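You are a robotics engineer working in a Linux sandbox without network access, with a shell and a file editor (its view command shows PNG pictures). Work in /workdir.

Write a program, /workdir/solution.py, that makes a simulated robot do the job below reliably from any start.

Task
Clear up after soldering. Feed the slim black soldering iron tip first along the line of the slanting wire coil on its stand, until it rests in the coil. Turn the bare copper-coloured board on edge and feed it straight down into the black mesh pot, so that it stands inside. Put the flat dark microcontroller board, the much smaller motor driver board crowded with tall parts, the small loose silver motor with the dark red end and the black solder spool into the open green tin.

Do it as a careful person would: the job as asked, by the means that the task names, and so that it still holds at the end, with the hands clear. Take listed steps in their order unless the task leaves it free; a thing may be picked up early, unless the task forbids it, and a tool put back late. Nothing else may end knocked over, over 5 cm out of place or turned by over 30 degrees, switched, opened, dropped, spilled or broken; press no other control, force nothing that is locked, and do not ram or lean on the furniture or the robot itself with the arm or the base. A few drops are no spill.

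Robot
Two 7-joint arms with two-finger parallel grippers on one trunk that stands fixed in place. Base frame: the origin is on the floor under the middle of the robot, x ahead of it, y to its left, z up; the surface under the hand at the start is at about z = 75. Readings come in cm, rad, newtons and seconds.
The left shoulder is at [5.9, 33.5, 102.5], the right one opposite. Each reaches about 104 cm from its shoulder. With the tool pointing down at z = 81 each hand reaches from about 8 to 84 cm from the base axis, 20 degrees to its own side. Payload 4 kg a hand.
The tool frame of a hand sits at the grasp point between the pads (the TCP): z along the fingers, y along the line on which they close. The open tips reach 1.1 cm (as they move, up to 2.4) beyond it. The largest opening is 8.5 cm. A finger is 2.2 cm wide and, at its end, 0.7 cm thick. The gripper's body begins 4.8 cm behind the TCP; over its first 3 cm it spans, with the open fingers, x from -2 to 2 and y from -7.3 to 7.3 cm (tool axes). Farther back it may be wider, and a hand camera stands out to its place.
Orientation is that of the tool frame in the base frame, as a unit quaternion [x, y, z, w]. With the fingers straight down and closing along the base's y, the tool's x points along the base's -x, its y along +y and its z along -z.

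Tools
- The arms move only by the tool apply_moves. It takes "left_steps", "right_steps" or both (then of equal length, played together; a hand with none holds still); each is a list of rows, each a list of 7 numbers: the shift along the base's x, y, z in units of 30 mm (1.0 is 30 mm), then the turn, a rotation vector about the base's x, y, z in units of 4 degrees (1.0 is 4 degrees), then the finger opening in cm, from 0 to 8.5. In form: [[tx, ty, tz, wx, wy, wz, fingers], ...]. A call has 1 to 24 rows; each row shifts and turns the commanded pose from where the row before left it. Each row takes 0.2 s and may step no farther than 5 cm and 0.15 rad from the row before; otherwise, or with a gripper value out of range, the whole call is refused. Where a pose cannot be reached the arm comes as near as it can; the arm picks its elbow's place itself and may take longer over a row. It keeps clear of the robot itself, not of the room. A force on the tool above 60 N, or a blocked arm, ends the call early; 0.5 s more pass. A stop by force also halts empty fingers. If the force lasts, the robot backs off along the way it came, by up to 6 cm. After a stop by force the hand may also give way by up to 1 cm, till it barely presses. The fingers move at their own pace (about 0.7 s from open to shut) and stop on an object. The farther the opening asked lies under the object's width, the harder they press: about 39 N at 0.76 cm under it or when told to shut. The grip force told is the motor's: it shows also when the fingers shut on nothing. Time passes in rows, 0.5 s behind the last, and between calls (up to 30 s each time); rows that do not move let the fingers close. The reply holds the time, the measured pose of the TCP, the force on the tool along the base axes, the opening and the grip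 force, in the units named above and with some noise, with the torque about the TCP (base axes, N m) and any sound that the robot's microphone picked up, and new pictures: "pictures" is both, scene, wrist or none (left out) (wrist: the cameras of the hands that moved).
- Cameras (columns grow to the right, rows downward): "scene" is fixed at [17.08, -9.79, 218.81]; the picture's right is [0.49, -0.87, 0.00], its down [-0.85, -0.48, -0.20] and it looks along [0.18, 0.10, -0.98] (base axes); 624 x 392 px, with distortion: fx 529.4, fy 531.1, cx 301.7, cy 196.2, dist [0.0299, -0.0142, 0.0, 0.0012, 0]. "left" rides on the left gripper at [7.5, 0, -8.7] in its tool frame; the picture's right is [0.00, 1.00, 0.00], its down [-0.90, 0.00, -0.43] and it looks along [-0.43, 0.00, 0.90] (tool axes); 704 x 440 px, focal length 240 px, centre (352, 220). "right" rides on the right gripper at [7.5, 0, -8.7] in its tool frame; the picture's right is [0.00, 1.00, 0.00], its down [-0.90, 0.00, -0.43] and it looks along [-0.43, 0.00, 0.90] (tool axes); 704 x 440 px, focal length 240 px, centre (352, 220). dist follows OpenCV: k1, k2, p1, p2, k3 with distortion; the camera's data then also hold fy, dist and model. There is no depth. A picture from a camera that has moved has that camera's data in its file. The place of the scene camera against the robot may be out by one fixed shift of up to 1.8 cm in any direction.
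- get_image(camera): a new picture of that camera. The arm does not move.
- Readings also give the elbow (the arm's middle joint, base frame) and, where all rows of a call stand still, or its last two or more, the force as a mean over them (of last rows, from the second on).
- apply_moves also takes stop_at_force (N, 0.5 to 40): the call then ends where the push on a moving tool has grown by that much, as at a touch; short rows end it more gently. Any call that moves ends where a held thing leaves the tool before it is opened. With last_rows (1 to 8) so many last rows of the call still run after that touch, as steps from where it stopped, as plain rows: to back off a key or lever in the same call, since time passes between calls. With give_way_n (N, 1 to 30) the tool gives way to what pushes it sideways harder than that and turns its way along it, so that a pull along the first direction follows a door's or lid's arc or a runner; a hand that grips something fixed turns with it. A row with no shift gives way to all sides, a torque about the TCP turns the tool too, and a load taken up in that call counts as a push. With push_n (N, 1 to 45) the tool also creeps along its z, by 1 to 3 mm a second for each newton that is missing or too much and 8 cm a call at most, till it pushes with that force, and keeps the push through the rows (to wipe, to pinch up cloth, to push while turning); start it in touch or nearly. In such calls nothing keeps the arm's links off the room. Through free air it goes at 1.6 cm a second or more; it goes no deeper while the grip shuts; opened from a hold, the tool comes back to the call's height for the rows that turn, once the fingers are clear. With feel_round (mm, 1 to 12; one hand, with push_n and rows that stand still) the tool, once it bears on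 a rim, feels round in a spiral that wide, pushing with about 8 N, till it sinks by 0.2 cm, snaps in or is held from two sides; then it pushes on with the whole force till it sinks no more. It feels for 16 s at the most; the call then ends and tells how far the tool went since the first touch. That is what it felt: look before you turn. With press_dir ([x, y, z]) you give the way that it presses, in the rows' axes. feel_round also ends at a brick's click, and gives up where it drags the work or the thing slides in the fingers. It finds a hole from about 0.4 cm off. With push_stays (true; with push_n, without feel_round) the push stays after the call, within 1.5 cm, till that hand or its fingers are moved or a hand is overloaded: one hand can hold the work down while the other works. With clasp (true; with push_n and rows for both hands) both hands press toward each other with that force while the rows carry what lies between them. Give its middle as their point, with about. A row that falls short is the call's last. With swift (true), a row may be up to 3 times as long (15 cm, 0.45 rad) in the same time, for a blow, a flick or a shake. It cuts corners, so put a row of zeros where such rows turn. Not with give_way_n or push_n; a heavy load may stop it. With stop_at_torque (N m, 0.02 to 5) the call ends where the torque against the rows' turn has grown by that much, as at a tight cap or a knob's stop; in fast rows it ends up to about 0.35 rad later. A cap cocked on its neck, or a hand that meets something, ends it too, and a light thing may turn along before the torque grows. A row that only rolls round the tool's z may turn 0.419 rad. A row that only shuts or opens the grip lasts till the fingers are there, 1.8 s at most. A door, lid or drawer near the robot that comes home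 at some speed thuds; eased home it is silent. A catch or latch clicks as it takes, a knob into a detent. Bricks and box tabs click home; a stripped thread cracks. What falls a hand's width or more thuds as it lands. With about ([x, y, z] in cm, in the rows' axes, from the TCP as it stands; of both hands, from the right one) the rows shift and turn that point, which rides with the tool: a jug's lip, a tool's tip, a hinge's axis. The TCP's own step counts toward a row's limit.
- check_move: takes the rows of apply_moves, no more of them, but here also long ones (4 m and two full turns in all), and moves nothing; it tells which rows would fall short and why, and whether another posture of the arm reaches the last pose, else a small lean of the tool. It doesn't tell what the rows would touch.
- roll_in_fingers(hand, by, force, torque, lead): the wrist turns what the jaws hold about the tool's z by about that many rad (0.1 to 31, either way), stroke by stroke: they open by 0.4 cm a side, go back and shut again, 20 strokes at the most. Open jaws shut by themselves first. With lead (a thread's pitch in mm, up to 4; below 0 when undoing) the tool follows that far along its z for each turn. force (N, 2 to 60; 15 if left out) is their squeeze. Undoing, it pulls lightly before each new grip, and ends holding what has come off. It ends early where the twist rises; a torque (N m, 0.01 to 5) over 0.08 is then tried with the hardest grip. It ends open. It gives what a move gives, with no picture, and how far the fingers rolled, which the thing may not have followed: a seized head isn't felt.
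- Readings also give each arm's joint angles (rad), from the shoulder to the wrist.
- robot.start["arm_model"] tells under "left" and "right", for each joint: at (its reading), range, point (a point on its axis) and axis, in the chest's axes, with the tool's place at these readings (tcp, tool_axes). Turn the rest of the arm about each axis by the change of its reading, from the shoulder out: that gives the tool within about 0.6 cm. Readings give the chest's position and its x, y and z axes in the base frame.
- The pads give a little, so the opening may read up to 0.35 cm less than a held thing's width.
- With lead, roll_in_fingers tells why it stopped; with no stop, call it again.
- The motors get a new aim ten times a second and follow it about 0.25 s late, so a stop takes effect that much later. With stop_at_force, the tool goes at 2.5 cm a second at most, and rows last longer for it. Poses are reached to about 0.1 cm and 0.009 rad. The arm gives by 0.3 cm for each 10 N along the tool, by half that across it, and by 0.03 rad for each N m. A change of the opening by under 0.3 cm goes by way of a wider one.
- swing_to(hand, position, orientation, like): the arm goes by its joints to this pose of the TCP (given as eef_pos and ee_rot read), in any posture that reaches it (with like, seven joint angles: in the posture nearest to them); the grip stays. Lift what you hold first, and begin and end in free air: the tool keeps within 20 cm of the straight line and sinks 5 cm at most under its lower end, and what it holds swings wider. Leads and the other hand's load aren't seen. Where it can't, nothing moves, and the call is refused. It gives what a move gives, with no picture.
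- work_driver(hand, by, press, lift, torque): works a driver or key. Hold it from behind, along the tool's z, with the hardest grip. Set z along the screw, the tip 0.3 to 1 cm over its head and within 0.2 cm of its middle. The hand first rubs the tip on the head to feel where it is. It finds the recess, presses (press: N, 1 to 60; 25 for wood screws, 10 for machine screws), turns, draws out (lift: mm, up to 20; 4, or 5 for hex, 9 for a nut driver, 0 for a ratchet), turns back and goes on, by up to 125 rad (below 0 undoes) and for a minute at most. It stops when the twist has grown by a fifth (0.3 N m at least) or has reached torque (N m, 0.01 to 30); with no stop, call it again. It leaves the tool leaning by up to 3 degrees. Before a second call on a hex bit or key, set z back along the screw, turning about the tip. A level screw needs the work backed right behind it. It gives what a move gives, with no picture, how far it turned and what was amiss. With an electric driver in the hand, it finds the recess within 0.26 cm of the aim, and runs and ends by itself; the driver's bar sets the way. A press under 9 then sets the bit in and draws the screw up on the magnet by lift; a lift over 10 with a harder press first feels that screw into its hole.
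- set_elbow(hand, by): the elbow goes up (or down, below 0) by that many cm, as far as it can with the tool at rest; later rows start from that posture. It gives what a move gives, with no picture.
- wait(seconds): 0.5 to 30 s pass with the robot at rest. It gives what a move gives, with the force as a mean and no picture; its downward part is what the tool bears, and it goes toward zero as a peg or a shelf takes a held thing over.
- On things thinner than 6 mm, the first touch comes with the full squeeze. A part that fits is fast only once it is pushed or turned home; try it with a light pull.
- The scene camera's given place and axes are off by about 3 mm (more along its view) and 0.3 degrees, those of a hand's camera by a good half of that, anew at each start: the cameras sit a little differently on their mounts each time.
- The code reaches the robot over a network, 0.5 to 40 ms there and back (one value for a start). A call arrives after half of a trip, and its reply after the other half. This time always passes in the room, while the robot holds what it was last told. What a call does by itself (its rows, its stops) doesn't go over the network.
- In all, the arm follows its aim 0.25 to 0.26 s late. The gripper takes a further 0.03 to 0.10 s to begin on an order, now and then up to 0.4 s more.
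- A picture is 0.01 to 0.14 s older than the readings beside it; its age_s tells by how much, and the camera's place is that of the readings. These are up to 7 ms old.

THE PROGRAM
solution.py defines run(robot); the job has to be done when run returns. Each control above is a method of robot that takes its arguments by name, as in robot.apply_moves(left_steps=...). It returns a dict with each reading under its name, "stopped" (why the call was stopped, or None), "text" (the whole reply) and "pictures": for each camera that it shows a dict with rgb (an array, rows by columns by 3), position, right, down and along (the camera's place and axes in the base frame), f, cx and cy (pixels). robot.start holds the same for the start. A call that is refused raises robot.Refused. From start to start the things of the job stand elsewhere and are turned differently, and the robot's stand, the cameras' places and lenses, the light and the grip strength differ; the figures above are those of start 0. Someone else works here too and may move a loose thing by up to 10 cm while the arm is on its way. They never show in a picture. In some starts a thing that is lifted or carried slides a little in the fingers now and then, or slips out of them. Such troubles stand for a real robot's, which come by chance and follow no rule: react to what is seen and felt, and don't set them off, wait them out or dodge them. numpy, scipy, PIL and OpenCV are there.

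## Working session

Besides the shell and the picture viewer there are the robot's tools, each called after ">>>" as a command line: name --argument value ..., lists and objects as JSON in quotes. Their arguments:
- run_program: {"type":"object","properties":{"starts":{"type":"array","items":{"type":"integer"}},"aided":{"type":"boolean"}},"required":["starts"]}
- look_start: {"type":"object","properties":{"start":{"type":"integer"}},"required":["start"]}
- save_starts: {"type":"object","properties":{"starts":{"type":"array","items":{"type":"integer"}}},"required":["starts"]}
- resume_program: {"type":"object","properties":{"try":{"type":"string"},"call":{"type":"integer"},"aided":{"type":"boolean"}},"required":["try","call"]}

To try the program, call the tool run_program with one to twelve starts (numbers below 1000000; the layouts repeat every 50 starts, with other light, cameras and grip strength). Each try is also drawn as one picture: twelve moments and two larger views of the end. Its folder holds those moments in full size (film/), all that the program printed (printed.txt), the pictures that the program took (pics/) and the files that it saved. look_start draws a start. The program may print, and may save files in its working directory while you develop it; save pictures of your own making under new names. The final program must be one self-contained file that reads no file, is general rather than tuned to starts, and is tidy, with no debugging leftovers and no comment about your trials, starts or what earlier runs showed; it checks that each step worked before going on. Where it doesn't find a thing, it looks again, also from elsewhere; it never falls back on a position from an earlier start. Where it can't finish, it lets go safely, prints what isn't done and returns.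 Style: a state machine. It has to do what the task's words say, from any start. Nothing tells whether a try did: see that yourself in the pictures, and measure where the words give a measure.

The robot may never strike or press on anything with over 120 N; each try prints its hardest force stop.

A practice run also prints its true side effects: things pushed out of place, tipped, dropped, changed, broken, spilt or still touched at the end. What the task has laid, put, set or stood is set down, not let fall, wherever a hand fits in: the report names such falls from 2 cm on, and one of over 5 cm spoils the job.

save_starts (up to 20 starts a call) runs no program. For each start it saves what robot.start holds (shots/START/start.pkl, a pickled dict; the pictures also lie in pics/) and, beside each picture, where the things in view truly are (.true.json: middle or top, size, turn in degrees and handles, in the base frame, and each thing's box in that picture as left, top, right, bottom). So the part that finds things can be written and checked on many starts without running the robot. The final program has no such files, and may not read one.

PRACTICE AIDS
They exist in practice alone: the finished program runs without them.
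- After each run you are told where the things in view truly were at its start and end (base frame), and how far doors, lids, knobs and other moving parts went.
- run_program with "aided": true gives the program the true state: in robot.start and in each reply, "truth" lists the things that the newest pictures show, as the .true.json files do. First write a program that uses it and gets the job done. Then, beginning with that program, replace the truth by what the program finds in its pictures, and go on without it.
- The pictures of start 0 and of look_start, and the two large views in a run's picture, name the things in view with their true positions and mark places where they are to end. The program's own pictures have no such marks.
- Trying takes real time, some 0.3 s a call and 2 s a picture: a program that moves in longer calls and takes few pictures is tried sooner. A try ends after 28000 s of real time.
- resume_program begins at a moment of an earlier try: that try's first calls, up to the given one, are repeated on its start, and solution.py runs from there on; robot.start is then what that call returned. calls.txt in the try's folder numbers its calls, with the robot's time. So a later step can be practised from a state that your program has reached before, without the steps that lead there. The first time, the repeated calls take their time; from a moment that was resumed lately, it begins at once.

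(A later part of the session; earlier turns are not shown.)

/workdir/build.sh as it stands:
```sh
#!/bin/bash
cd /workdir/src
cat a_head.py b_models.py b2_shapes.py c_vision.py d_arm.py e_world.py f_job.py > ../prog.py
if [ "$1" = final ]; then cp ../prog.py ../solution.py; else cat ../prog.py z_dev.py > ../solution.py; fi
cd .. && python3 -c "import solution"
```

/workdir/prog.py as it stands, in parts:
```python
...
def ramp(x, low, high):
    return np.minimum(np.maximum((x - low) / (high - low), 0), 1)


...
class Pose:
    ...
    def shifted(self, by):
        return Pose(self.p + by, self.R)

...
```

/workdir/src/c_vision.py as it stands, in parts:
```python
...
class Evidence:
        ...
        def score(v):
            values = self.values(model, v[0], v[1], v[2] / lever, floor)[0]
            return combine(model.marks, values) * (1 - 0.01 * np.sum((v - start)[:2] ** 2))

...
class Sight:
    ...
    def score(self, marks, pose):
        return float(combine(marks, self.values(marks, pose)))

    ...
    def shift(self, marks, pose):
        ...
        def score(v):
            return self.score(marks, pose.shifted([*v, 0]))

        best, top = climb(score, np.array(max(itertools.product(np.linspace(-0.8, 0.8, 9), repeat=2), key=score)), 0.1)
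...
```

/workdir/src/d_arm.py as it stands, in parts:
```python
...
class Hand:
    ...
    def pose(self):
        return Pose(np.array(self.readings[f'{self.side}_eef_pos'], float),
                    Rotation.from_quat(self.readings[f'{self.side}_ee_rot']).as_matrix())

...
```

```bash
cd /workdir; cat src/f_job.py
```

```text
# ---------------------------------------------------------------- the job

STEPS = ('iron', 'board', *PARTS)
GOALS = {'iron': 'stand', 'board': 'pot', **dict.fromkeys(PARTS, 'tin')}
TRIES = 9                                       # setbacks after which a step is given up
OVERLAP = 1.2                                   # how far the pads reach over the board's faces
SURVEY_ROWS = ((45, 116, 12, (49, 38, 27, 16, 5)),          # camera x, z, pitch and the stops in y
               (56, 116, 14, (0.5, 10.5, 21.5, 32.5, 43.5, 53)),
               (64, 119, 22, (49, 38, 27, 16, 5)))


class Job:
    """The state machine: each state is a method that does its part and returns the next state."""

    def __init__(self, robot):
        readings = dict(robot.start)
        self.robot = robot
        self.hands = self.left, self.right = Hand(robot, 'left', readings), Hand(robot, 'right', readings)
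        self.world = World()
        self.done = set()
        self.setbacks = dict.fromkeys(('survey', *STEPS), 0)
        self.step = 'survey'                    # the step that is under way
        self.subject = None                     # the thing that is being moved for it
        self.hand = self.left                   # the hand that moves it
        self.roll = 0.0                         # of the left hand about the coil's line
        self.lost = None                        # where a thing was when it left the fingers
        self.set_aside = set()
        self.reviews = 0

    def run(self, state=None):
        state = state or self.survey
        while state:
            try:
                state = state()
            except (Trouble, self.robot.Refused) as trouble:
                print(f'{self.step}: {trouble}')
                self.setbacks[self.step] += 1
                if isinstance(trouble, Dropped):
                    self.lost = trouble.match
                state = self.recover if self.setbacks[self.step] < TRIES + 4 else self.finish

    # ------------------------------------------------------------ moving and looking

    def travel(self, hand, goal):
        self.first_reached(hand, [goal])

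    def first_reached(self, hand, options, goal_of=lambda option: option):
        """Goes to the goal of the first option to which there is a clear way, and returns that option."""
        for option in itertools.islice(options, 6):
            route = self.world.route(hand, goal_of(option))
            if route:
                hand.move(*route)
                return option
        raise Trouble(f'no clear way for the {hand.side} hand')

    def park(self, hand):
        if hand.pose.gap(hand.home)[0] > 2:
            self.travel(hand, hand.home)

    def begin(self, hand):
        """Gives the bench to one hand."""
        self.park(self.right if hand is self.left else self.left)
        self.hand = hand

    def nearer_hand(self, point):
        return self.left if point[1] > -12 else self.right

    def look_at(self, hand, point, distance, azimuth):
        self.first_reached(hand, self.world.look_poses(hand, point, distance, azimuth))
        return hand.look()

    def inspect(self, hand, match, azimuths=None):
        """Close pictures of the place where a thing should be."""
        rise, distance = {'tin': (2, 25), 'pot': (9.8, 18), 'iron': (0, 22)}.get(match.model.name, (1, 20))
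        point = np.array([*match.pose.p[:2], BENCH + rise])
        return [self.look_at(hand, point, distance, azimuth) for azimuth in azimuths or [hand.azimuth(hand.pose)]]

    def scan(self, hand, stops):
        """Pictures from high above, where nothing is in the way."""
        views = []
        for x, y, z, pitch in stops:
            R = pointing_down(0, pitch)
            pose = Pose(np.array([x, y, z], float) - R @ CAMERA.p, R)
            if views:
                hand.move(pose)
            else:
                self.travel(hand, pose)
            views.append(hand.look())
        return views

    def scan_bench(self):
        views = {}
        for hand in self.hands:
            self.begin(hand)
            views[hand] = self.scan(hand, [(x, y * hand.sign, z, pitch) for x, z, pitch, ys in SURVEY_ROWS for y in ys])
        return views

    def verify(self, name, evidence, hand=None):
        """Goes through the likely places of a thing, and looks closely at each until it is found."""
        for candidate in self.world.candidates(name, evidence, 4):
            looker = hand or self.nearer_hand(candidate.pose.p)
            self.begin(looker)
            if any(self.world.look_poses(looker, candidate.pose.p, 20, 0)):
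                match = self.world.spot(name, self.inspect(looker, candidate, (-35, 35)), candidate.pose.p, 3)
                if match and match.sure:
                    self.world.things[name] = match
                    return True
        return False

    def seek(self, name, around, hand):
        """Looks for a thing that isn't where it was: round that place, then over the whole bench."""
        x, y = np.clip(around[0], 48, 62), np.clip(around[1] * hand.sign, -4, 42) * hand.sign
        self.begin(hand)
        views = self.scan(hand, [(x - 4, y - 8, 116, 12), (x - 4, y + 8, 116, 12), (x + 2, y, 117, 20)])
        area = (*np.maximum(around[:2] - 25, WORK_AREA[:2]), *np.minimum(around[:2] + 25, WORK_AREA[2:]))
        if not self.verify(name, Evidence(views, area, 6), hand if hand.load else None):
            self.seek_everywhere(name)

    def seek_everywhere(self, name):
        if any(hand.load for hand in self.hands):
            raise Trouble(f'the {name} is not where it was')
        if not self.verify(name, Evidence(sum(self.scan_bench().values(), []), WORK_AREA, 6)):
            self.setbacks[self.step] += 2
            raise Trouble(f'the {name} is not to be found')

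    def follow(self, hand, name, views):
        """Finds a thing again in new pictures; tells how far it is from where it was thought to be."""
        around = self.world.things[name].pose.p
        for radius in (2.5, 14):
            match = self.world.spot(name, views, around, radius)
            if match and match.sure:
                return self.world.update(match)
        self.withdraw(hand, 4)
        self.seek(name, around, hand)
        self.begin(hand)
        return np.inf

    def locate(self, hand, name, azimuths=None):
        """Looks closely at a thing until it is found where it was expected."""
        for _ in range(4):
            if self.follow(hand, name, self.inspect(hand, self.world.things[name], azimuths)) < 1.5:
                return
        raise Trouble(f'the {name} is not to be pinned down')

    def in_place(self, name, view):
        """Whether a thing still shows where it was, if only in part."""
        match = self.world.things[name]
        x, y, z = match.pose.p
        half = match.model.radius + 2
        again = Evidence([view], (x - half, y - half, x + half, y + half), 12).polish(match.model, x, y, match.pose.yaw, z)
        turned = np.radians(wrap(again.pose.yaw - match.pose.yaw)) * match.model.radius if match.model.period else 0
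        return again.score > 0.8 * match.model.sure and np.hypot(again.pose.gap(match.pose)[0], turned) < 0.45

    def coil_shift(self, view):
        """How far the coil stands from where it is thought to be, or None if it doesn't show there."""
        coil = coil_pose(self.world.things['stand'].pose, 1.69, -2.42, 0)
        sight = Sight(view, coil.p)
        shift, score = sight.shift(COIL_MARKS, sight.facing(coil))
        return shift if score > 0.2 and np.linalg.norm(shift) < 0.7 else None

    def iron_rests(self):
        """Looks whether the iron's handle stands out of the coil."""
        self.begin(self.left)
        for azimuth in (10, -40, 60):
            views = self.inspect(self.left, self.world.things['stand'], [azimuth])
            match = self.world.spot('stand', views, self.world.things['stand'].pose.p, 12)
            if match and match.sure:
                self.world.update(match)
            seated = self.world.seated_iron()
            sight = Sight(views[0], seated.pose.p)
            if sight.shift(HANDLE_MARKS, sight.facing(seated.pose))[1] > 0.45:
                self.world.things['iron'] = seated
                return True
        return False

    def board_lean(self):
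        """Looks into the pot; tells how far the board leans in it, or None if it isn't there."""
        self.begin(self.right)
        views = self.inspect(self.right, self.world.things['pot'], (-50, 10, 60))
        self.follow(self.right, 'pot', views)
        pot = self.world.things['pot'].pose
        sights = [Sight(view, pot.p + 4 * UP) for view in views]

        def score(v):
            return np.mean([sight.score(SHADED_BOARD_MARKS, leaning_board(pot, 20 * v[0], v[1])) for sight in sights])

        best, top = climb(score, np.array(max(itertools.product(np.arange(0, 18, 0.75), np.arange(-2.7, 2.7, 0.6)), key=score)), 0.2)
        return float(np.degrees(np.arccos(leaning_board(pot, 20 * best[0], best[1]).R[2, 1]))) if top > 0.2 else None

    def lie_in_tin(self, hand, names):
        """Looks into the tin; tells which of these things show in it."""
        self.begin(hand)
        views = self.inspect(hand, self.world.things['tin'])
        before = self.world.things['tin'].pose
        if self.follow(hand, 'tin', views) > 1.5:
            moved = self.world.things['tin'].pose @ before.inverse()
            self.world.things |= {name: replace(self.world.things[name], pose=moved @ self.world.things[name].pose) for name in names}
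            views = self.inspect(hand, self.world.things['tin'])
        shown = set()
        for name in names:
            place = self.world.things[name].pose.p
            match = self.world.spot(name, views, place, 3.5)
            if match and match.sure and self.world.in_tin(match.pose.p):
                self.world.update(match)
                shown.add(name)
            elif self.world.covered(place, views):
                shown.add(name)
        return shown

    # ------------------------------------------------------------ picking up and setting down

    def approach(self, hand, name, options):
        """Brings the hand just before a thing, for the best of the grasps that `options` yields; returns that grasp."""
        def hover(grasp):
            hand.aim = grasp.opening
            return (self.world.things[name].pose @ grasp.tool).back(HOVER)

        self.begin(hand)
        for _ in range(5):
            grasp = self.first_reached(hand, options(), hover)
            if self.follow(hand, name, [hand.look()]) > 0.8:
                continue
            tool = self.world.things[name].pose @ grasp.tool
            if not hand.can_follow([tool]):
                self.world.failed += [(hand, tool)] * 4
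                continue
            hand.move(tool.back(4.5))
            if self.follow(hand, name, [hand.look()]) < 0.8:
                return grasp
        raise Trouble(f'the {name} does not stay put')

    def pick(self, hand, name, options, height):
        """Takes a thing and lifts it by this height."""
        grasp = self.approach(hand, name, options)
        match = self.world.things[name]
        tool = match.pose @ grasp.tool
        self.world.failed.append((hand, tool))
        hand.settle(tool.back(4.5))
        blocked = hand.creep(tool.back(0.7), step=0.5, guard=3.0)
        if not blocked:
            hand.settle(tool.back(0.7))
            hand.creep(tool.back(-0.4 if name == 'board' else 0), step=0.1, guard=2.0)
        if blocked or hand.pose.p[2] > tool.p[2] + 0.45:
            raise Trouble(f'the fingers met something beside the {name}')
        hand.fingers(grasp.width - 1.3)
        if abs(hand.width - grasp.width + 0.05) > 0.5:
            hand.fingers(grasp.opening)
            raise Trouble(f'the fingers missed the {name}')
        self.world.failed.pop()
        tool = hand.pose
        held = tool @ grasp.tool.inverse()
        offset = match.pose.p - held.p
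        held = standing(*(held.p + offset - tool.R[:, 1] * (offset @ tool.R[:, 1]))[:2], held.yaw, match.pose.p[2])
        hand.load = Load(match.model, tool.inverse() @ held, hand.width)
        del self.world.things[name]
        hand.glide(self.world.lift(self.world.obstacles(), tool, hand.load, height), step=1.0)

    def set_down(self, hand, place):
        """Lowers the load onto a place from above it, lets go and draws back."""
        load = hand.load
        tool = place @ load.pose.inverse()
        hand.settle(tool.shifted((hand.pose.p[2] - tool.p[2]) * UP))
        if not hand.creep(tool.shifted(1.0 * UP), step=0.5, guard=2.5):
            hand.creep(tool.shifted((BENCH - 0.6 - place.p[2]) * UP), step=0.15, guard=2.0)
        if hand.pose.p[2] > tool.p[2] + 1.5:
            raise Trouble(f'the {load.model.name} met something on its way down')
        hand.let_go(RELEASE)
        self.world.things[load.model.name] = Match(load.model, place, 1.0)
        self.withdraw(hand, HOVER)

    def withdraw(self, hand, distance):
        """Takes the hand out from among the things, along the fingers or straight up."""
        obstacles, tool = self.world.obstacles(), hand.pose
        ways = [-tool.R[:, 2], UP]
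        rooms = [sum(min(obstacles.room(tool.shifted(way * d), hand.width, hand.load), 1) for d in np.linspace(0.5, distance, 10))
                 - 5 * np.isinf(hand.strain(tool.shifted(way * distance))) for way in ways]
        hand.glide(tool.shifted(ways[int(rooms[1] > rooms[0] + 0.3)] * distance), step=1.5)

    @staticmethod
    def above(hand, place):
        return (place @ hand.load.pose.inverse()).shifted((CARRY - place.p[2]) * UP)

    def put_down(self, hand, places):
        """Sets the load on the first of these places on the bench that can be reached."""
        self.begin(hand)
        self.set_down(hand, self.first_reached(hand, places, lambda place: self.above(hand, place)))

    def lower_and_leave(self, hand):
        """Lowers the load just as it is held until it bears on something, and lets go of it."""
        hand.creep(hand.pose.shifted((BENCH - 0.5 - lowest_point(hand.pose, hand.width, hand.load)) * UP), step=0.3, guard=2.0)
        self.lost = Match(hand.load.model, hand.pose @ hand.load.pose, 0.0)
        hand.let_go(1.2)
        self.withdraw(hand, HOVER)

    # ------------------------------------------------------------ ways to do each step

    def ways(self, name, hands):
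        """The ways to take a thing on to its goal, as (cost, (hand, grasp)), the best first."""
        world, match, judged = self.world, self.world.things[name], {}

        def onward(way):
            hand, grasp = way
            load = load_of(match, grasp)
            if name == 'iron':
                return min(world.feed_cost(hand, load, roll) for roll in (0, 15, -15))
            if name == 'board':
                return 0.0 if grasp.width < 6 else np.inf
            kind = hand.side, round(grasp.width, 1), *np.round(grasp.tool.R[2], 2)
< truncated lines 311-335 >
...itertools.islice(self.world.picks(hands, match, self.world.obstacles(without=[name])), 5)
        return (way for _, way in picks if any(self.handy_places(way[0], load_of(match, way[1]), match.pose.p)))

    def shut_in_by_iron(self):
        """A thing that could hardly be taken once the iron's handle stands out over it."""
        for name in STEPS[1:]:
            match = self.world.things.get(name)
            if match and name not in self.set_aside | self.done and match.pose.gap(self.world.things['stand'].pose)[0] < 16:
                later = self.world.obstacles(without=STEPS, extra=[self.world.seated_iron()])
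                costs = [next(self.world.picks(self.hands, match, obstacles), (np.inf,))[0]
                         for obstacles in (self.world.obstacles(without=[name]), later)]
                if costs[1] > max(costs[0] + 1.5, 3.0):
                    return name
        return None

    def calibrate(self, hand, point):
        self.begin(hand)
        views = [self.look_at(hand, point, distance, azimuth - 20 * hand.sign)
                 for distance, azimuth in ((27, -70), (20, -20), (27, 30), (20, 90))]
        mount, matched = calibrate(views, point)
        if matched > 30:
            hand.mount = mount

    # ------------------------------------------------------------ states

    def survey(self):
        """Finds the things and the clutter round them, and how the cameras sit."""
        for hand in self.hands:
            hand.aim = 0.3
            hand.move(hand.pose.shifted(max(0, hand.home.p[2] - hand.pose.p[2]) * UP), hand.home)
        views = self.scan_bench()
        for hand in self.hands:
            hand.bench_colour = bench_colour(views[hand])
            for view in views[hand]:
                view.correct(hand.mount, hand.bench_colour)
        everything = sum(views.values(), [])
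        evidence = Evidence(everything, WORK_AREA, 6)
        self.world = World()
        names = ('tin', 'pot', 'stand', 'board', 'iron', 'motor', 'spool', 'controller', 'driver')
        for name in names:
            self.world.things |= {name: match for match in self.world.candidates(name, evidence, 3)[:1]}
        self.world.map_clutter(everything, evidence)
        for hand, name in ((self.right, 'board'), (self.left, 'stand')):
            if name in self.world.things:
                self.calibrate(hand, self.world.things[name].pose.p)
                for view in views[hand]:
                    view.correct(hand.mount, hand.bench_colour)
        evidence = Evidence(everything, WORK_AREA, 6)
        for name in names:
            match = self.world.things.get(name)
            if match:
                match = self.world.things[name] = evidence.polish(match.model, *match.pose.p[:2], match.pose.yaw, BENCH, thorough=True)
            if not (match and match.sure or self.verify(name, evidence)):
                self.world.things.pop(name, None)
        return self.choose

    def choose(self):
        """Takes up the first step that is still open, or what has to be moved for it."""
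        things = self.world.things
        waiting = [s for s in STEPS if s not in self.done and self.setbacks[s] < TRIES]
        if not waiting:
            return self.review
        self.step = self.subject = waiting[0]
        for name in (self.step, GOALS[self.step]):
            if name not in things:
                self.seek_everywhere(name)
        if self.step == 'iron':
            self.subject = self.shut_in_by_iron()
            if self.subject:
                return self.move_aside
        for name in waiting if self.step in PARTS else waiting[:1]:
            way = next(self.ways(name, self.hands), None) if name in things else None
            if way and way[0] < 6 + self.setbacks[self.step]:
                self.step, self.subject, self.hand = name, name, way[1][0]
                return {'iron': self.take_iron, 'board': self.take_board}.get(name, self.take_part)
        match = things[self.step]
        if self.step in PARTS and self.world.in_tin(match.pose.p):
            self.done.add(self.step)
            return self.choose
        neighbours = sorted((n for n in waiting[1:] if n in things and things[n].pose.gap(match.pose)[0] < 13),
                            key=lambda n: things[n].pose.gap(match.pose)[0])
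        for name in (self.step, *neighbours):
            if name not in self.set_aside and any(self.aside_ways(name, self.hands)):
                self.subject = name
                return self.move_aside
        self.set_aside.clear()
        self.world.failed.clear()
        raise Trouble('no grasp has room')

    def move_aside(self):
        """Puts a thing on a bare place of the bench, to clear the way or to pass it across."""
        name = self.subject
        self.set_aside.add(name)
        hand = next(self.aside_ways(name, self.hands), (None,))[0]
        if hand:
            self.pick(hand, name, lambda: (grasp for _, grasp in self.aside_ways(name, [hand])), CARRY - BENCH)
            self.put_down(hand, self.handy_places(hand, hand.load, (hand.pose @ hand.load.pose).p))
            self.locate(hand, name)
        return self.choose

    def take_iron(self):
        self.begin(self.left)
        self.locate(self.left, 'stand', (-60, 0, 60))
        self.take(self.left, 'iron', 3.0)
        return self.aim_iron

    def aim_iron(self):
        """Brings the tip before the coil's mouth, and makes sure that both are where they are thought to be."""
        hand = self.left
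        for _ in range(4):
            stand = self.world.things['stand']
            rolls = by_cost((self.world.feed_cost(hand, hand.load, roll), roll) for roll in (0, 15, -15, 30, -30))

            def tool(roll, back=1.5):
                iron = coil_pose(stand.pose, *BEFORE_COIL, roll=roll)
                return iron.shifted(-back * iron.R[:, 0]) @ hand.load.pose.inverse()

            self.roll = self.first_reached(hand, (roll for _, roll in rolls), tool)
            hand.creep(tool(self.roll, 0), step=0.4, guard=3.0)
            shift = self.coil_shift(hand.look())
            if shift is not None:
                across = stand.pose.R[:, 1]
                self.world.things['stand'] = replace(stand, pose=stand.pose.shifted(across * (shift @ across)))
                return self.feed_iron
            hand.glide(tool(self.roll))
            self.locate(hand, 'stand', (45, 110))
        raise Trouble('the coil does not show before the tip')

    def feed_iron(self):
        """Feeds the iron into the coil, which its handle fills closely.

        Held a little flatter than the coil, the tip draws the light stand into line and the lower side of the
        shoulder enters first. Then the iron is straightened and goes down to its seat.
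        """
        hand, stand = self.left, self.world.things['stand']

        def go(*keys, side=0.0, step=0.3, guard=4.0):
            tools = [coil_pose(stand.pose, *key, side, self.roll) @ hand.load.pose.inverse() for key in keys]
            return hand.creep(*tools, step=step, guard=guard)

        def where():
            """How far the shoulder is ahead of, beside and above the coil's mouth."""
            return (stand.pose.local((hand.pose @ hand.load.pose).apply(SHOULDER)) - COIL_MOUTH) * (-1, 1, 1)

        def draw_out(*keys):
            ahead, side, rise = where()
            go((ahead - 0.75 * max(0.4 - rise, 0), max(rise, 0.4), 2.2), side=side)
            go(*keys)

        entered = not go(BEFORE_COIL, (-1.4, 2.0, 2), (-0.85, 1.2, 9))
        for side in (0, 0.15, -0.15, 0) if entered else ():
            go((0.55, 0.1, 9), (1.15, -0.8, 9), side=side, step=0.12, guard=3.0)
            ahead, _, rise = where()
            go((ahead - 0.07, rise + 0.1, 9), (ahead - 0.07, rise + 0.1, 2.2), (ahead + 0.75 * (rise + 3.2), -3.2, 2.2),
               side=side, step=0.15, guard=3.0)
            ahead, side, rise = where()
            if rise < -1.7:
                drift = stand.pose.R @ (SEATED[0] - ahead + 0.75 * (SEATED[1] - rise), side, 0)
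                self.world.things['stand'] = replace(stand, pose=stand.pose.shifted(drift))
                if self.coil_shift(hand.look()) is not None:
                    return self.leave_iron
                break
            draw_out((-2.25, 1.2, 9), (-0.85, 1.2, 9))
        ahead = where()[0] + 0.75 * where()[2]
        draw_out((ahead - 0.9, 1.2, 2.2), (ahead - 3.4, 4.5, 2.2))
        raise Trouble('the iron does not go into the coil')

    def leave_iron(self):
        hand = self.left
        hand.let_go(1.2)
        self.world.things['iron'] = self.world.seated_iron()
        hand.glide(hand.pose.back(7))
        if not self.iron_rests():
            raise Dropped(self.world.things.pop('iron'))
        self.done.add('iron')
        return self.choose

    def take_board(self):
        self.take(self.left, 'board', 3.0)
        return self.hand_over

    def hand_over(self):
        """Passes the board to the right hand, which takes it by its faces and so can stand it on edge."""
        left, right, model = self.left, self.right, self.left.load.model
        right.aim = 2.0
        giver, _ = self.first_reached(right, self.world.meetings(left, right, OVERLAP), lambda poses: poses[1].back(14))
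        self.travel(left, giver)
        left.load, score = Sight(left.look(), (left.pose @ left.load.pose).p).in_grip(left.pose, left.load, model.marks)
        if score < 0.5 * model.sure:
            raise Trouble('the board does not show between the fingers')
        board = left.pose @ left.load.pose
        taker = taking_pose(board, np.sign(board.R[2, 1]), OVERLAP)
        right.move(taker.back(3))
        right.settle(taker.back(3))
        if right.creep(taker, step=0.5, guard=3.0):
            raise Trouble('the right hand met the board')
        right.settle(taker)
        right.fingers(0)
        if right.width < 0.08:
            right.fingers(2.0)
            raise Trouble('the right hand missed the board')
        right.load = Load(model, right.pose.inverse() @ board, right.width)
        left.let_go(1.5)
        left.glide(left.pose.back(6), step=1.5)
        return self.feed_board

    def feed_board(self):
        """Feeds the board down into the pot, and leaves it close to the wall, where it stands too steeply to slide."""
        hand = self.right
        self.begin(hand)
        for _ in range(4):
            way = self.first_reached(hand, self.world.pot_ways(hand), lambda w: pot_poses(self.world.things['pot'].pose, hand.load, *w)[0])
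            if self.follow(hand, 'pot', [hand.look()]) < 0.8:
                break
        else:
            raise Trouble('the pot does not stay put')
        over, inside, footed, tipped = pot_poses(self.world.things['pot'].pose, hand.load, *way)
        hand.settle(over.back(-0.5))
        if not hand.creep(inside, step=0.5, guard=2.0):
            hand.settle(inside)
            hand.creep(footed, footed.shifted(-2.0 * UP), step=0.15, guard=2.0)
        if hand.pose.p[2] > footed.p[2] + 0.6:
            hand.glide(Pose(over.p, hand.pose.R), step=0.8)
            raise Trouble('the board met something on its way into the pot')
        hand.let_go(0.64)
        hand.glide(tipped, step=0.25)
        hand.glide(tipped.back(1.2), step=0.3)
        hand.glide(tipped.back(2.5), tipped.back(2.5).shifted(5 * UP))
        return self.check_board

    def check_board(self):
        lean = self.board_lean()
        if lean is None:
            raise Dropped(Match(models_of('board')[0], self.world.things['pot'].pose, 0.0))
        if lean < 35:
            self.done.add('board')
        else:
            print('The board has slid down in the pot, out of the reach of the fingers.')
            self.setbacks['board'] = TRIES
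        return self.choose

    def take_part(self):
        self.take(self.hand, self.subject, CARRY - BENCH)
        return self.place_part

    def place_part(self):
        hand = self.hand
        for _ in range(4):
            _, place = self.first_reached(hand, self.world.tin_places(hand, hand.load), lambda found: self.above(hand, found[1]))
            if self.in_place('tin', hand.look()):
                self.set_down(hand, place)
                return self.check_part
            self.locate(hand, 'tin')
        raise Trouble('the tin does not stay put')

    def check_part(self):
        if not self.lie_in_tin(self.hand, [self.subject]):
            raise Dropped(self.world.things.pop(self.subject))
        self.done.add(self.subject)
        return self.choose

    def recover(self):
        """Draws the hands back and puts down what they hold, so that a step can begin anew."""
        for hand in sorted(self.hands, key=lambda hand: bool(hand.load)):
            if lowest_point(hand.pose, hand.width, hand.load) < CARRY - 0.5 or not hand.load and hand.pose.p[2] < BENCH + 20:
                self.withdraw(hand, 6)
        for hand in self.hands:
            if hand.load and hand.load.width < 1:
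                return self.feed_board
            if hand.load:
                self.put_down(hand, self.world.bench_places(hand, hand.load, hand.pose.p))
        return self.find_lost if self.lost else self.survey if self.step == 'survey' else self.choose

    def find_lost(self):
        """Looks for what has left the fingers, first in its goal if it was close to that."""
        name, place = self.lost.model.name, self.lost.pose.p
        goal = self.world.things.get(GOALS[name])
        self.lost = None
        self.set_aside.discard(name)
        if goal and np.linalg.norm((goal.pose.p - place)[:2]) < 8:
            if name == 'iron' and self.iron_rests():
                self.done.add(name)
                return self.choose
            if name == 'board' and self.board_lean() is not None:
                return self.check_board
        self.seek(name, place, self.hand)
        return self.choose

    def review(self):
        """Looks once more at all that has been done, and takes up again what doesn't hold."""
        self.reviews += 1
        parts = [name for name in PARTS if name in self.done]
        undone = set(parts) - self.lie_in_tin(self.left, parts) if parts else set()
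        if 'iron' in self.done and not self.iron_rests():
            undone.add('iron')
        for name in undone:
            self.done.remove(name)
            del self.world.things[name]
        return self.choose if undone and self.reviews < 3 else self.finish

    def finish(self):
        for hand in self.hands:
            try:
                if hand.load:
                    self.lower_and_leave(hand)
                self.park(hand)
            except (Trouble, self.robot.Refused) as trouble:
                print(trouble)
        left_over = [step for step in STEPS if step not in self.done]
        print('Not done: ' + ', '.join(left_over) if left_over else 'All done.')


def run(robot):
    Job(robot).run()
```

```bash
cd /workdir; sed -n 305,340p src/f_job.py; cat src/z_dev.py; cat tools/ed.py tools/res.py tools/eye.py; ls tools dev runs
```

```text
            load = load_of(match, grasp)
            if name == 'iron':
                return min(world.feed_cost(hand, load, roll) for roll in (0, 15, -15))
            if name == 'board':
                return 0.0 if grasp.width < 6 else np.inf
            kind = hand.side, round(grasp.width, 1), *np.round(grasp.tool.R[2], 2)
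            if kind not in judged:
                judged[kind] = next(world.tin_places(hand, load), None)
            return max(judged[kind][0] - 2.5, 0.0) if judged[kind] else np.inf

        hands = [hand for hand in hands if name in PARTS or hand is self.left]
        return cheapest_first(itertools.islice(world.picks(hands, match, world.obstacles(without=[name])), 60), onward)

    def take(self, hand, name, height):
        self.pick(hand, name, lambda: (grasp for _, (_, grasp) in self.ways(name, [hand])), height)

    def handy_places(self, hand, load, near):
        """Places on the bench from which the left hand takes the load again with ease."""
        name = load.model.name
        obstacles = self.world.obstacles(without=[name])

        def handy(place):
            picks = self.world.picks([self.left], Match(load.model, place, 1.0), obstacles)
            return any(name != 'board' or grasp.width < 6 for _, (_, grasp) in itertools.takewhile(lambda way: way[0] < 1.5, picks))

        return filter(handy, itertools.islice(self.world.bench_places(hand, load, near), 100))

    def aside_ways(self, name, hands):
        """The ways to take a thing to a handy place, as (hand, grasp), the best first."""
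        match = self.world.things[name]
        picks = itertools.islice(self.world.picks(hands, match, self.world.obstacles(without=[name])), 5)
        return (way for _, way in picks if any(self.handy_places(way[0], load_of(match, way[1]), match.pose.p)))

    def shut_in_by_iron(self):
        """A thing that could hardly be taken once the iron's handle stands out over it."""
        for name in STEPS[1:]:


# ---- development tracing
import pickle, time, traceback, functools
TR={'tin':'battery tin','board':'copper perfboard','pot':'pen pot','stand':'iron stand','iron':'cordless soldering iron','controller':'microcontroller board','driver':'motor driver board','motor':'small brushed motor','spool':'solder spool'}
RESUME=None
def pm(m): return m and (MODELS.index(m.model),m.pose.p,m.pose.R)
def snapshot(j):
    return dict(things={k:pm(m) for k,m in j.world.things.items()},clutter=j.world.clutter,spots=j.world.free_spots,done=set(j.done),roll=j.roll,lost=pm(j.lost),step=j.step,subject=j.subject,hand=j.hand.side,
      hands={h.side:dict(mount=(h.mount.p,h.mount.R),colour=h.bench_colour,aim=h.aim,load=h.load and (*pm(h.load),h.load.width)) for h in j.hands})
def restore(j,s):
    j.world.things={k:Match(MODELS[v[0]],Pose(v[1],v[2]),1.0) for k,v in s['things'].items()}; j.world.clutter=s['clutter'].astype(float); j.world.free_spots=s['spots']
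    j.roll=s.get('roll',0); l=s.get('lost'); j.lost=l and Match(MODELS[l[0]],Pose(l[1],l[2]),0); j.done=s['done']; j.step=s['step']; j.subject=s['subject']; j.hand=getattr(j,s['hand'])
    for h in j.hands:
        d=s['hands'][h.side]; h.mount=Pose(*d['mount']); h.bench_colour=d['colour']; h.aim=d['aim']; l=d['load']; h.load=l and Load(MODELS[l[0]],Pose(l[1],l[2]),l[3])
class Spy:
    def __init__(s,robot):
        s.r=robot; s.start=robot.start; s.Refused=robot.Refused; s.log=[]; s.snaps={}; s.held={}; s.n=RESUME[0] if RESUME else 0; s.files=0; s.truth={}; s.last=robot.start; s.state=''; s.job=None; s.note(robot.start); s.t0=time.process_time()
    def note(s,rep):
        for x in rep.get('truth') or []:
            k=x['name']+('_top' if 'top' in x else ''); o=s.truth.get(k)
            if o and k in TR.values() and 'centre' in x and np.linalg.norm(np.subtract(o['centre'],x['centre']))>0.25 and x['centre'][2]<82 and not any(h.load and TR[h.load.model.name]==k for h in s.job.hands): print('   TRUTH',k,o['centre'],'->',x['centre'],x['yaw'],x.get('tilt'))
            s.truth[k]=x
        if 'clock' in rep: s.last=rep
        for h in s.job.hands if s.job and 'left_eef_pos' in rep else ():
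            t=h.load and [x for x in rep.get('truth') or [] if x['name']==TR[h.load.model.name] and 'centre' in x]
            if not h.load: s.held.pop(h.side,None)
            if t:
                tool=Pose(np.array(rep[h.side+'_eef_pos']),Rotation.from_quat(rep[h.side+'_ee_rot']).as_matrix()); P=tool@h.load.pose; t=t[0]
                d=(t['centre']-P.apply([0,0,h.load.model.size[2]/2]))@tool.R
                a=t.get('tilt',0)-np.degrees(np.arccos(min(1,abs(P.R[2,0 if h.load.model.name=='iron' else 2])))); a=a if t.get('tilt',0)<=90 else 0
                o=s.held.get(h.side)
                if o is None or np.linalg.norm(o[0]-d)>0.22 or abs(o[1]-a)>3: print(f'   [{s.n}] HELD {h.load.model.name} off',d.round(2),round(a,1),'w',rep[h.side+'_grip_width'],'z',round(P.p[2],1)); s.held[h.side]=d,a
        return rep
    def apply_moves(s,**k):
        s.n+=1; rep=s.note(s.r.apply_moves(**k)); h='left' if 'left_steps' in k else 'right'
        if rep['stopped']: print(f"   [{s.n}] {rep['clock']} {h} {rep['stopped'][:60]} p{rep[h+'_eef_pos']} F{rep[h+'_contact_force']} w{rep[h+'_grip_width']}")
        for w in ('thud','click','crack','sound','heard'):
            if w in rep['text']: i=rep['text'].index(w); print('   SOUND',rep['text'][max(0,i-30):i+60].replace('\n',' ')); break
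        return rep
    def check_move(s,**k):
        s.n+=1; rep=s.r.check_move(**k)
        if 'short' in rep['text']: print(f'   [{s.n}] check',rep['text'][:170])
        return rep
    def get_image(s,camera):
        s.n+=1; rep=s.note(s.r.get_image(camera=camera)); pic=dict(rep['pictures'][camera]); pic['png']=cv2.imencode('.png',pic.pop('rgb'))[1]
        h=s.job.left if camera=='left' else s.job.right
        s.log.append(dict(tag=s.state,n=s.n,cam=camera,pic=pic,truth=dict(s.truth),width=h.width,tool=(h.pose.p,h.pose.R),mount=(h.mount.p,h.mount.R),colour=h.bench_colour,subject=s.job.subject,
            load=h.load and (MODELS.index(h.load.model),h.load.pose.p,h.load.pose.R,h.load.width),things={k:(MODELS.index(m.model),m.pose.p,m.pose.R) for k,m in s.job.world.things.items()}))
        if len(s.log)>=70: s.flush()
        return rep
    def flush(s):
        pickle.dump(s.log,open(f'log{s.files:02d}.pkl','wb')); s.files+=1; s.log=[]
def trace(spy):
    def state(n):
        f=getattr(Job,n)
        def g(self):
            spy.snaps[spy.n]=(n,snapshot(self)); spy.state=n; print(f'[{spy.n}] {n} {self.step}/{self.subject} t={spy.last["clock"]} cpu={time.process_time()-spy.t0:.0f}'); return f(self)
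        setattr(Job,n,g)
    for n in 'survey move_aside take_iron aim_iron feed_iron leave_iron take_board hand_over feed_board check_board take_part place_part check_part recover find_lost review finish'.split(): state(n)
    def show(m):
        if m is None: return 'None'
        t=spy.truth.get(TR[m.model.name]); e=''
        if t and spy.start.get('truth'): e=f" err {(m.pose.p[:2]-t['centre'][:2]).round(2)} {wrap(m.pose.yaw-t['yaw']-90*(m.model.name=='iron'),m.model.period or 1):.1f}"
        return f'{m.model.name}#{MODELS.index(m.model)} {m.score:.2f} seen {m.seen:.2f} {m.pose.p.round(2)} {m.pose.yaw:.0f}{e}'
    def after(cls,n,say):
        f=getattr(cls,n)
        def g(*a,**k):
            r=f(*a,**k); say(r,*a); return r
        setattr(cls,n,g)
    after(World,'spot',lambda r,w,name,views,around,radius: print(f'   [{spy.n}] spot r{radius} v{len(views)}',show(r)))
    def mapped(r,w,*a):
        for m in w.things.values(): print('   survey',show(m))
        pickle.dump((w.clutter,w.free_spots),open('clutter.pkl','wb')); print('   clutter',len(w.clutter),'spots',len(w.free_spots))
    after(World,'map_clutter',mapped)
    after(Job,'calibrate',lambda r,j,h,p: print('   mount',h.side,h.mount.p.round(2),np.degrees(Rotation.from_matrix(h.mount.R).as_rotvec()).round(2)))
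    after(Sight,'shift',lambda r,s,m,p: print(f'   [{spy.n}] shift',{3:'coil',4:'handle'}[len(m)],r[0][:2].round(2),round(r[1],2)))
    after(Job,'board_lean',lambda r,j: print(f'   [{spy.n}] lean',r))
    after(World,'covered',lambda r,*a: print(f'   [{spy.n}] covered',r))
    after(Job,'in_place',lambda r,j,n,v: print(f'   [{spy.n}] in_place',n,r))
    after(Hand,'fingers',lambda r,h,o: print(f"   [{spy.n}] fingers {h.side} {o:.2f} w{h.width} g{spy.last[h.side+'_grip_force']} F{spy.last[h.side+'_contact_force']} p{h.pose.p} z{h.pose.R[:,2].round(2)} az{h.azimuth(h.pose):.0f}"))
    after(Sight,'in_grip',lambda r,s,tool,load,marks: print(f'   [{spy.n}] in_grip {r[1]:.2f} moved',(r[0].pose.p-load.pose.p).round(2),round(r[0].pose.gap(load.pose)[1],1)))
def run(robot):
    spy=Spy(robot); trace(spy); job=spy.job=Job(spy)
    try:
        if RESUME:
            restore(job,pickle.loads(RESUME[2])); job.run(getattr(job,RESUME[1]))
        else: job.run()
    except Exception: traceback.print_exc(); print(traceback.format_exc())
    spy.flush(); pickle.dump(spy.snaps,open("snaps.pkl","wb"))
    for k in TR.values():
        t=spy.truth.get(k)
        if t and k in (TR['iron'],TR['board']): print('END',k,t['centre'],t['yaw'],t.get('tilt'))
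    print('setbacks',{k:v for k,v in job.setbacks.items() if v},'done',len(job.done),'\n'+'.\n'*0)

def sub(path, old, new):
    path='/workdir/src/'+path
    s=open(path).read(); assert s.count(old)==1, (path, old[:60], s.count(old)); open(path,'w').write(s.replace(old,new))
def between(path, a, b, new):
    path='/workdir/src/'+path
    s=open(path).read(); assert s.count(a)==1,(path,a,s.count(a)); i=s.index(a); j=s.index(b,i+1) if b else len(s); open(path,'w').write(s[:i]+new+s[j:])
# python3 -m tools.res RUN CALL [STATE] [EXTRA.py]: build solution.py for resuming
import sys,pickle,os,glob,subprocess,numpy as np
run,call=sys.argv[1],int(sys.argv[2]); state=sys.argv[3] if len(sys.argv)>3 and sys.argv[3]!='-' else None
if os.path.exists(run+'/snaps.pkl'):
    n,s=pickle.load(open(run+'/snaps.pkl','rb'))[call]; state=state or n
else:
    L=[e for f in sorted(glob.glob(run+'/log*.pkl')) for e in pickle.load(open(f,'rb'))]
    e=[x for x in L if x['n']>call][0]; cl,sp=pickle.load(open(run+'/clutter.pkl','rb')); hands={}
    for side in('left','right'):
        x=[x for x in L if x['cam']==side][-1]; ld=e['load'] if e['cam']==side else None
        hands[side]=dict(mount=x['mount'],colour=x['colour'],load=ld,aim=max(0,ld[3]-1.2) if ld else 3.0)
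    s=dict(things=e['things'],clutter=cl,spots=sp,done=set(),step=e['subject'],subject=e['subject'],hand=e['cam'],hands=hands)
s['clutter']=s['clutter'].astype(np.float16)
subprocess.run('./build.sh',check=True)
with open('solution.py','a') as f:
    f.write(f'\nRESUME=({call},{state!r},{pickle.dumps(s)!r})\n')
    for x in sys.argv[4:]: f.write(open(x).read())
print('resume',run,call,state)
import numpy as np,time,sys,os,pickle
from tools.dat import *
from prog import *
TR={'tin':'battery tin','board':'copper perfboard','pot':'pen pot','stand':'iron stand','iron':'cordless soldering iron','controller':'microcontroller board','driver':'motor driver board','motor':'small brushed motor','spool':'solder spool'}
def tpose(T,n):
    t=T[TR[n]]; return t['centre'][0],t['centre'][1],t['yaw']+(90 if n=='iron' else 0)
def err(m,T):
    x,y,a=tpose(T,m.model.name); return np.hypot(m.pose.p[0]-x,m.pose.p[1]-y),(wrap(m.pose.yaw-a,m.model.period) if m.model.period else 0)
I=Pose(np.zeros(3))
np.set_printoptions(precision=2,suppress=True,linewidth=200)
def load_in(s): return s['load'] and Load(MODELS[s['load'][0]],Pose(*s['load'][1:3]),s['load'][3])
def view(s,L):
    last=[x for x in L if x['cam']==s['cam']][-1]
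    return View(s['pic'],Pose(*last['mount']),last['colour'],s['width'],load_in(s))
_log=log
def log(run):
    L=_log(run)
    if 'mount' not in L[0]:
        for cam in ('left','right'):
            M=[s for s in L if s['cam']==cam]
            for s in M: s['width']=float(np.clip(s['rd'][cam+'_grip_width'],0,8.5)); s['load']=None; s['mount']=(np.zeros(3),np.eye(3))
            col=bench_colour([View(s['pic'],I,np.full(3,40.),s['width']) for s in M if s['tag']=='survey'])
            for s in M: s['colour']=col
    return L
dev:
base.py
ex1.py
ex2.py
ex3.py
ex4.py
ex5.py
ex6.py
ex7.py
p1.py
quiet.py
src_v1
x_coil.py
x_coil2.py

runs:
003_start0
004_start0
005_start0
006_start0
007_start0
008_start15
009_start15
010_start15
011_start13
012_start15
013_start14
013_start2
013_start21
013_start28
013_start33
013_start9
014_start2
014_start21
014_start33
014_start9
015_start0
015_start2
016_start2
017_start2
018_start2
019_start2
020_start2
021_start2
022_start2
023_start2
024_start2
025_start2

tools:
ba.py
c1.py
c2.py
dat.py
e1.py
e2.py
e3.py
ed.py
eye.py
g1.py
g2.py
g3.py
g4.py
g5.py
geo.py
lay.py
lay2.py
mont.py
plan.py
res.py
sv.py
t1.py
t2.py
```

```bash
cd /workdir; python3 - <<'E'
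from tools.ed import *
sub('c_vision.py','''            return self.score(marks, pose.shifted([*v, 0]))
''','''            return self.score(marks, pose.shifted([*v, 0])) * ramp(np.hypot(*v), 1.8, 1.2)
''')
sub('f_job.py','''        return shift if score > 0.2 and np.linalg.norm(shift) < 0.7 else None
''','''        return shift if score > 0.3 and abs(shift @ coil.R[:, 1]) < 0.7 and np.linalg.norm(shift) < 1.15 else None
''')
E
./build.sh
```

```text
(no output)
```

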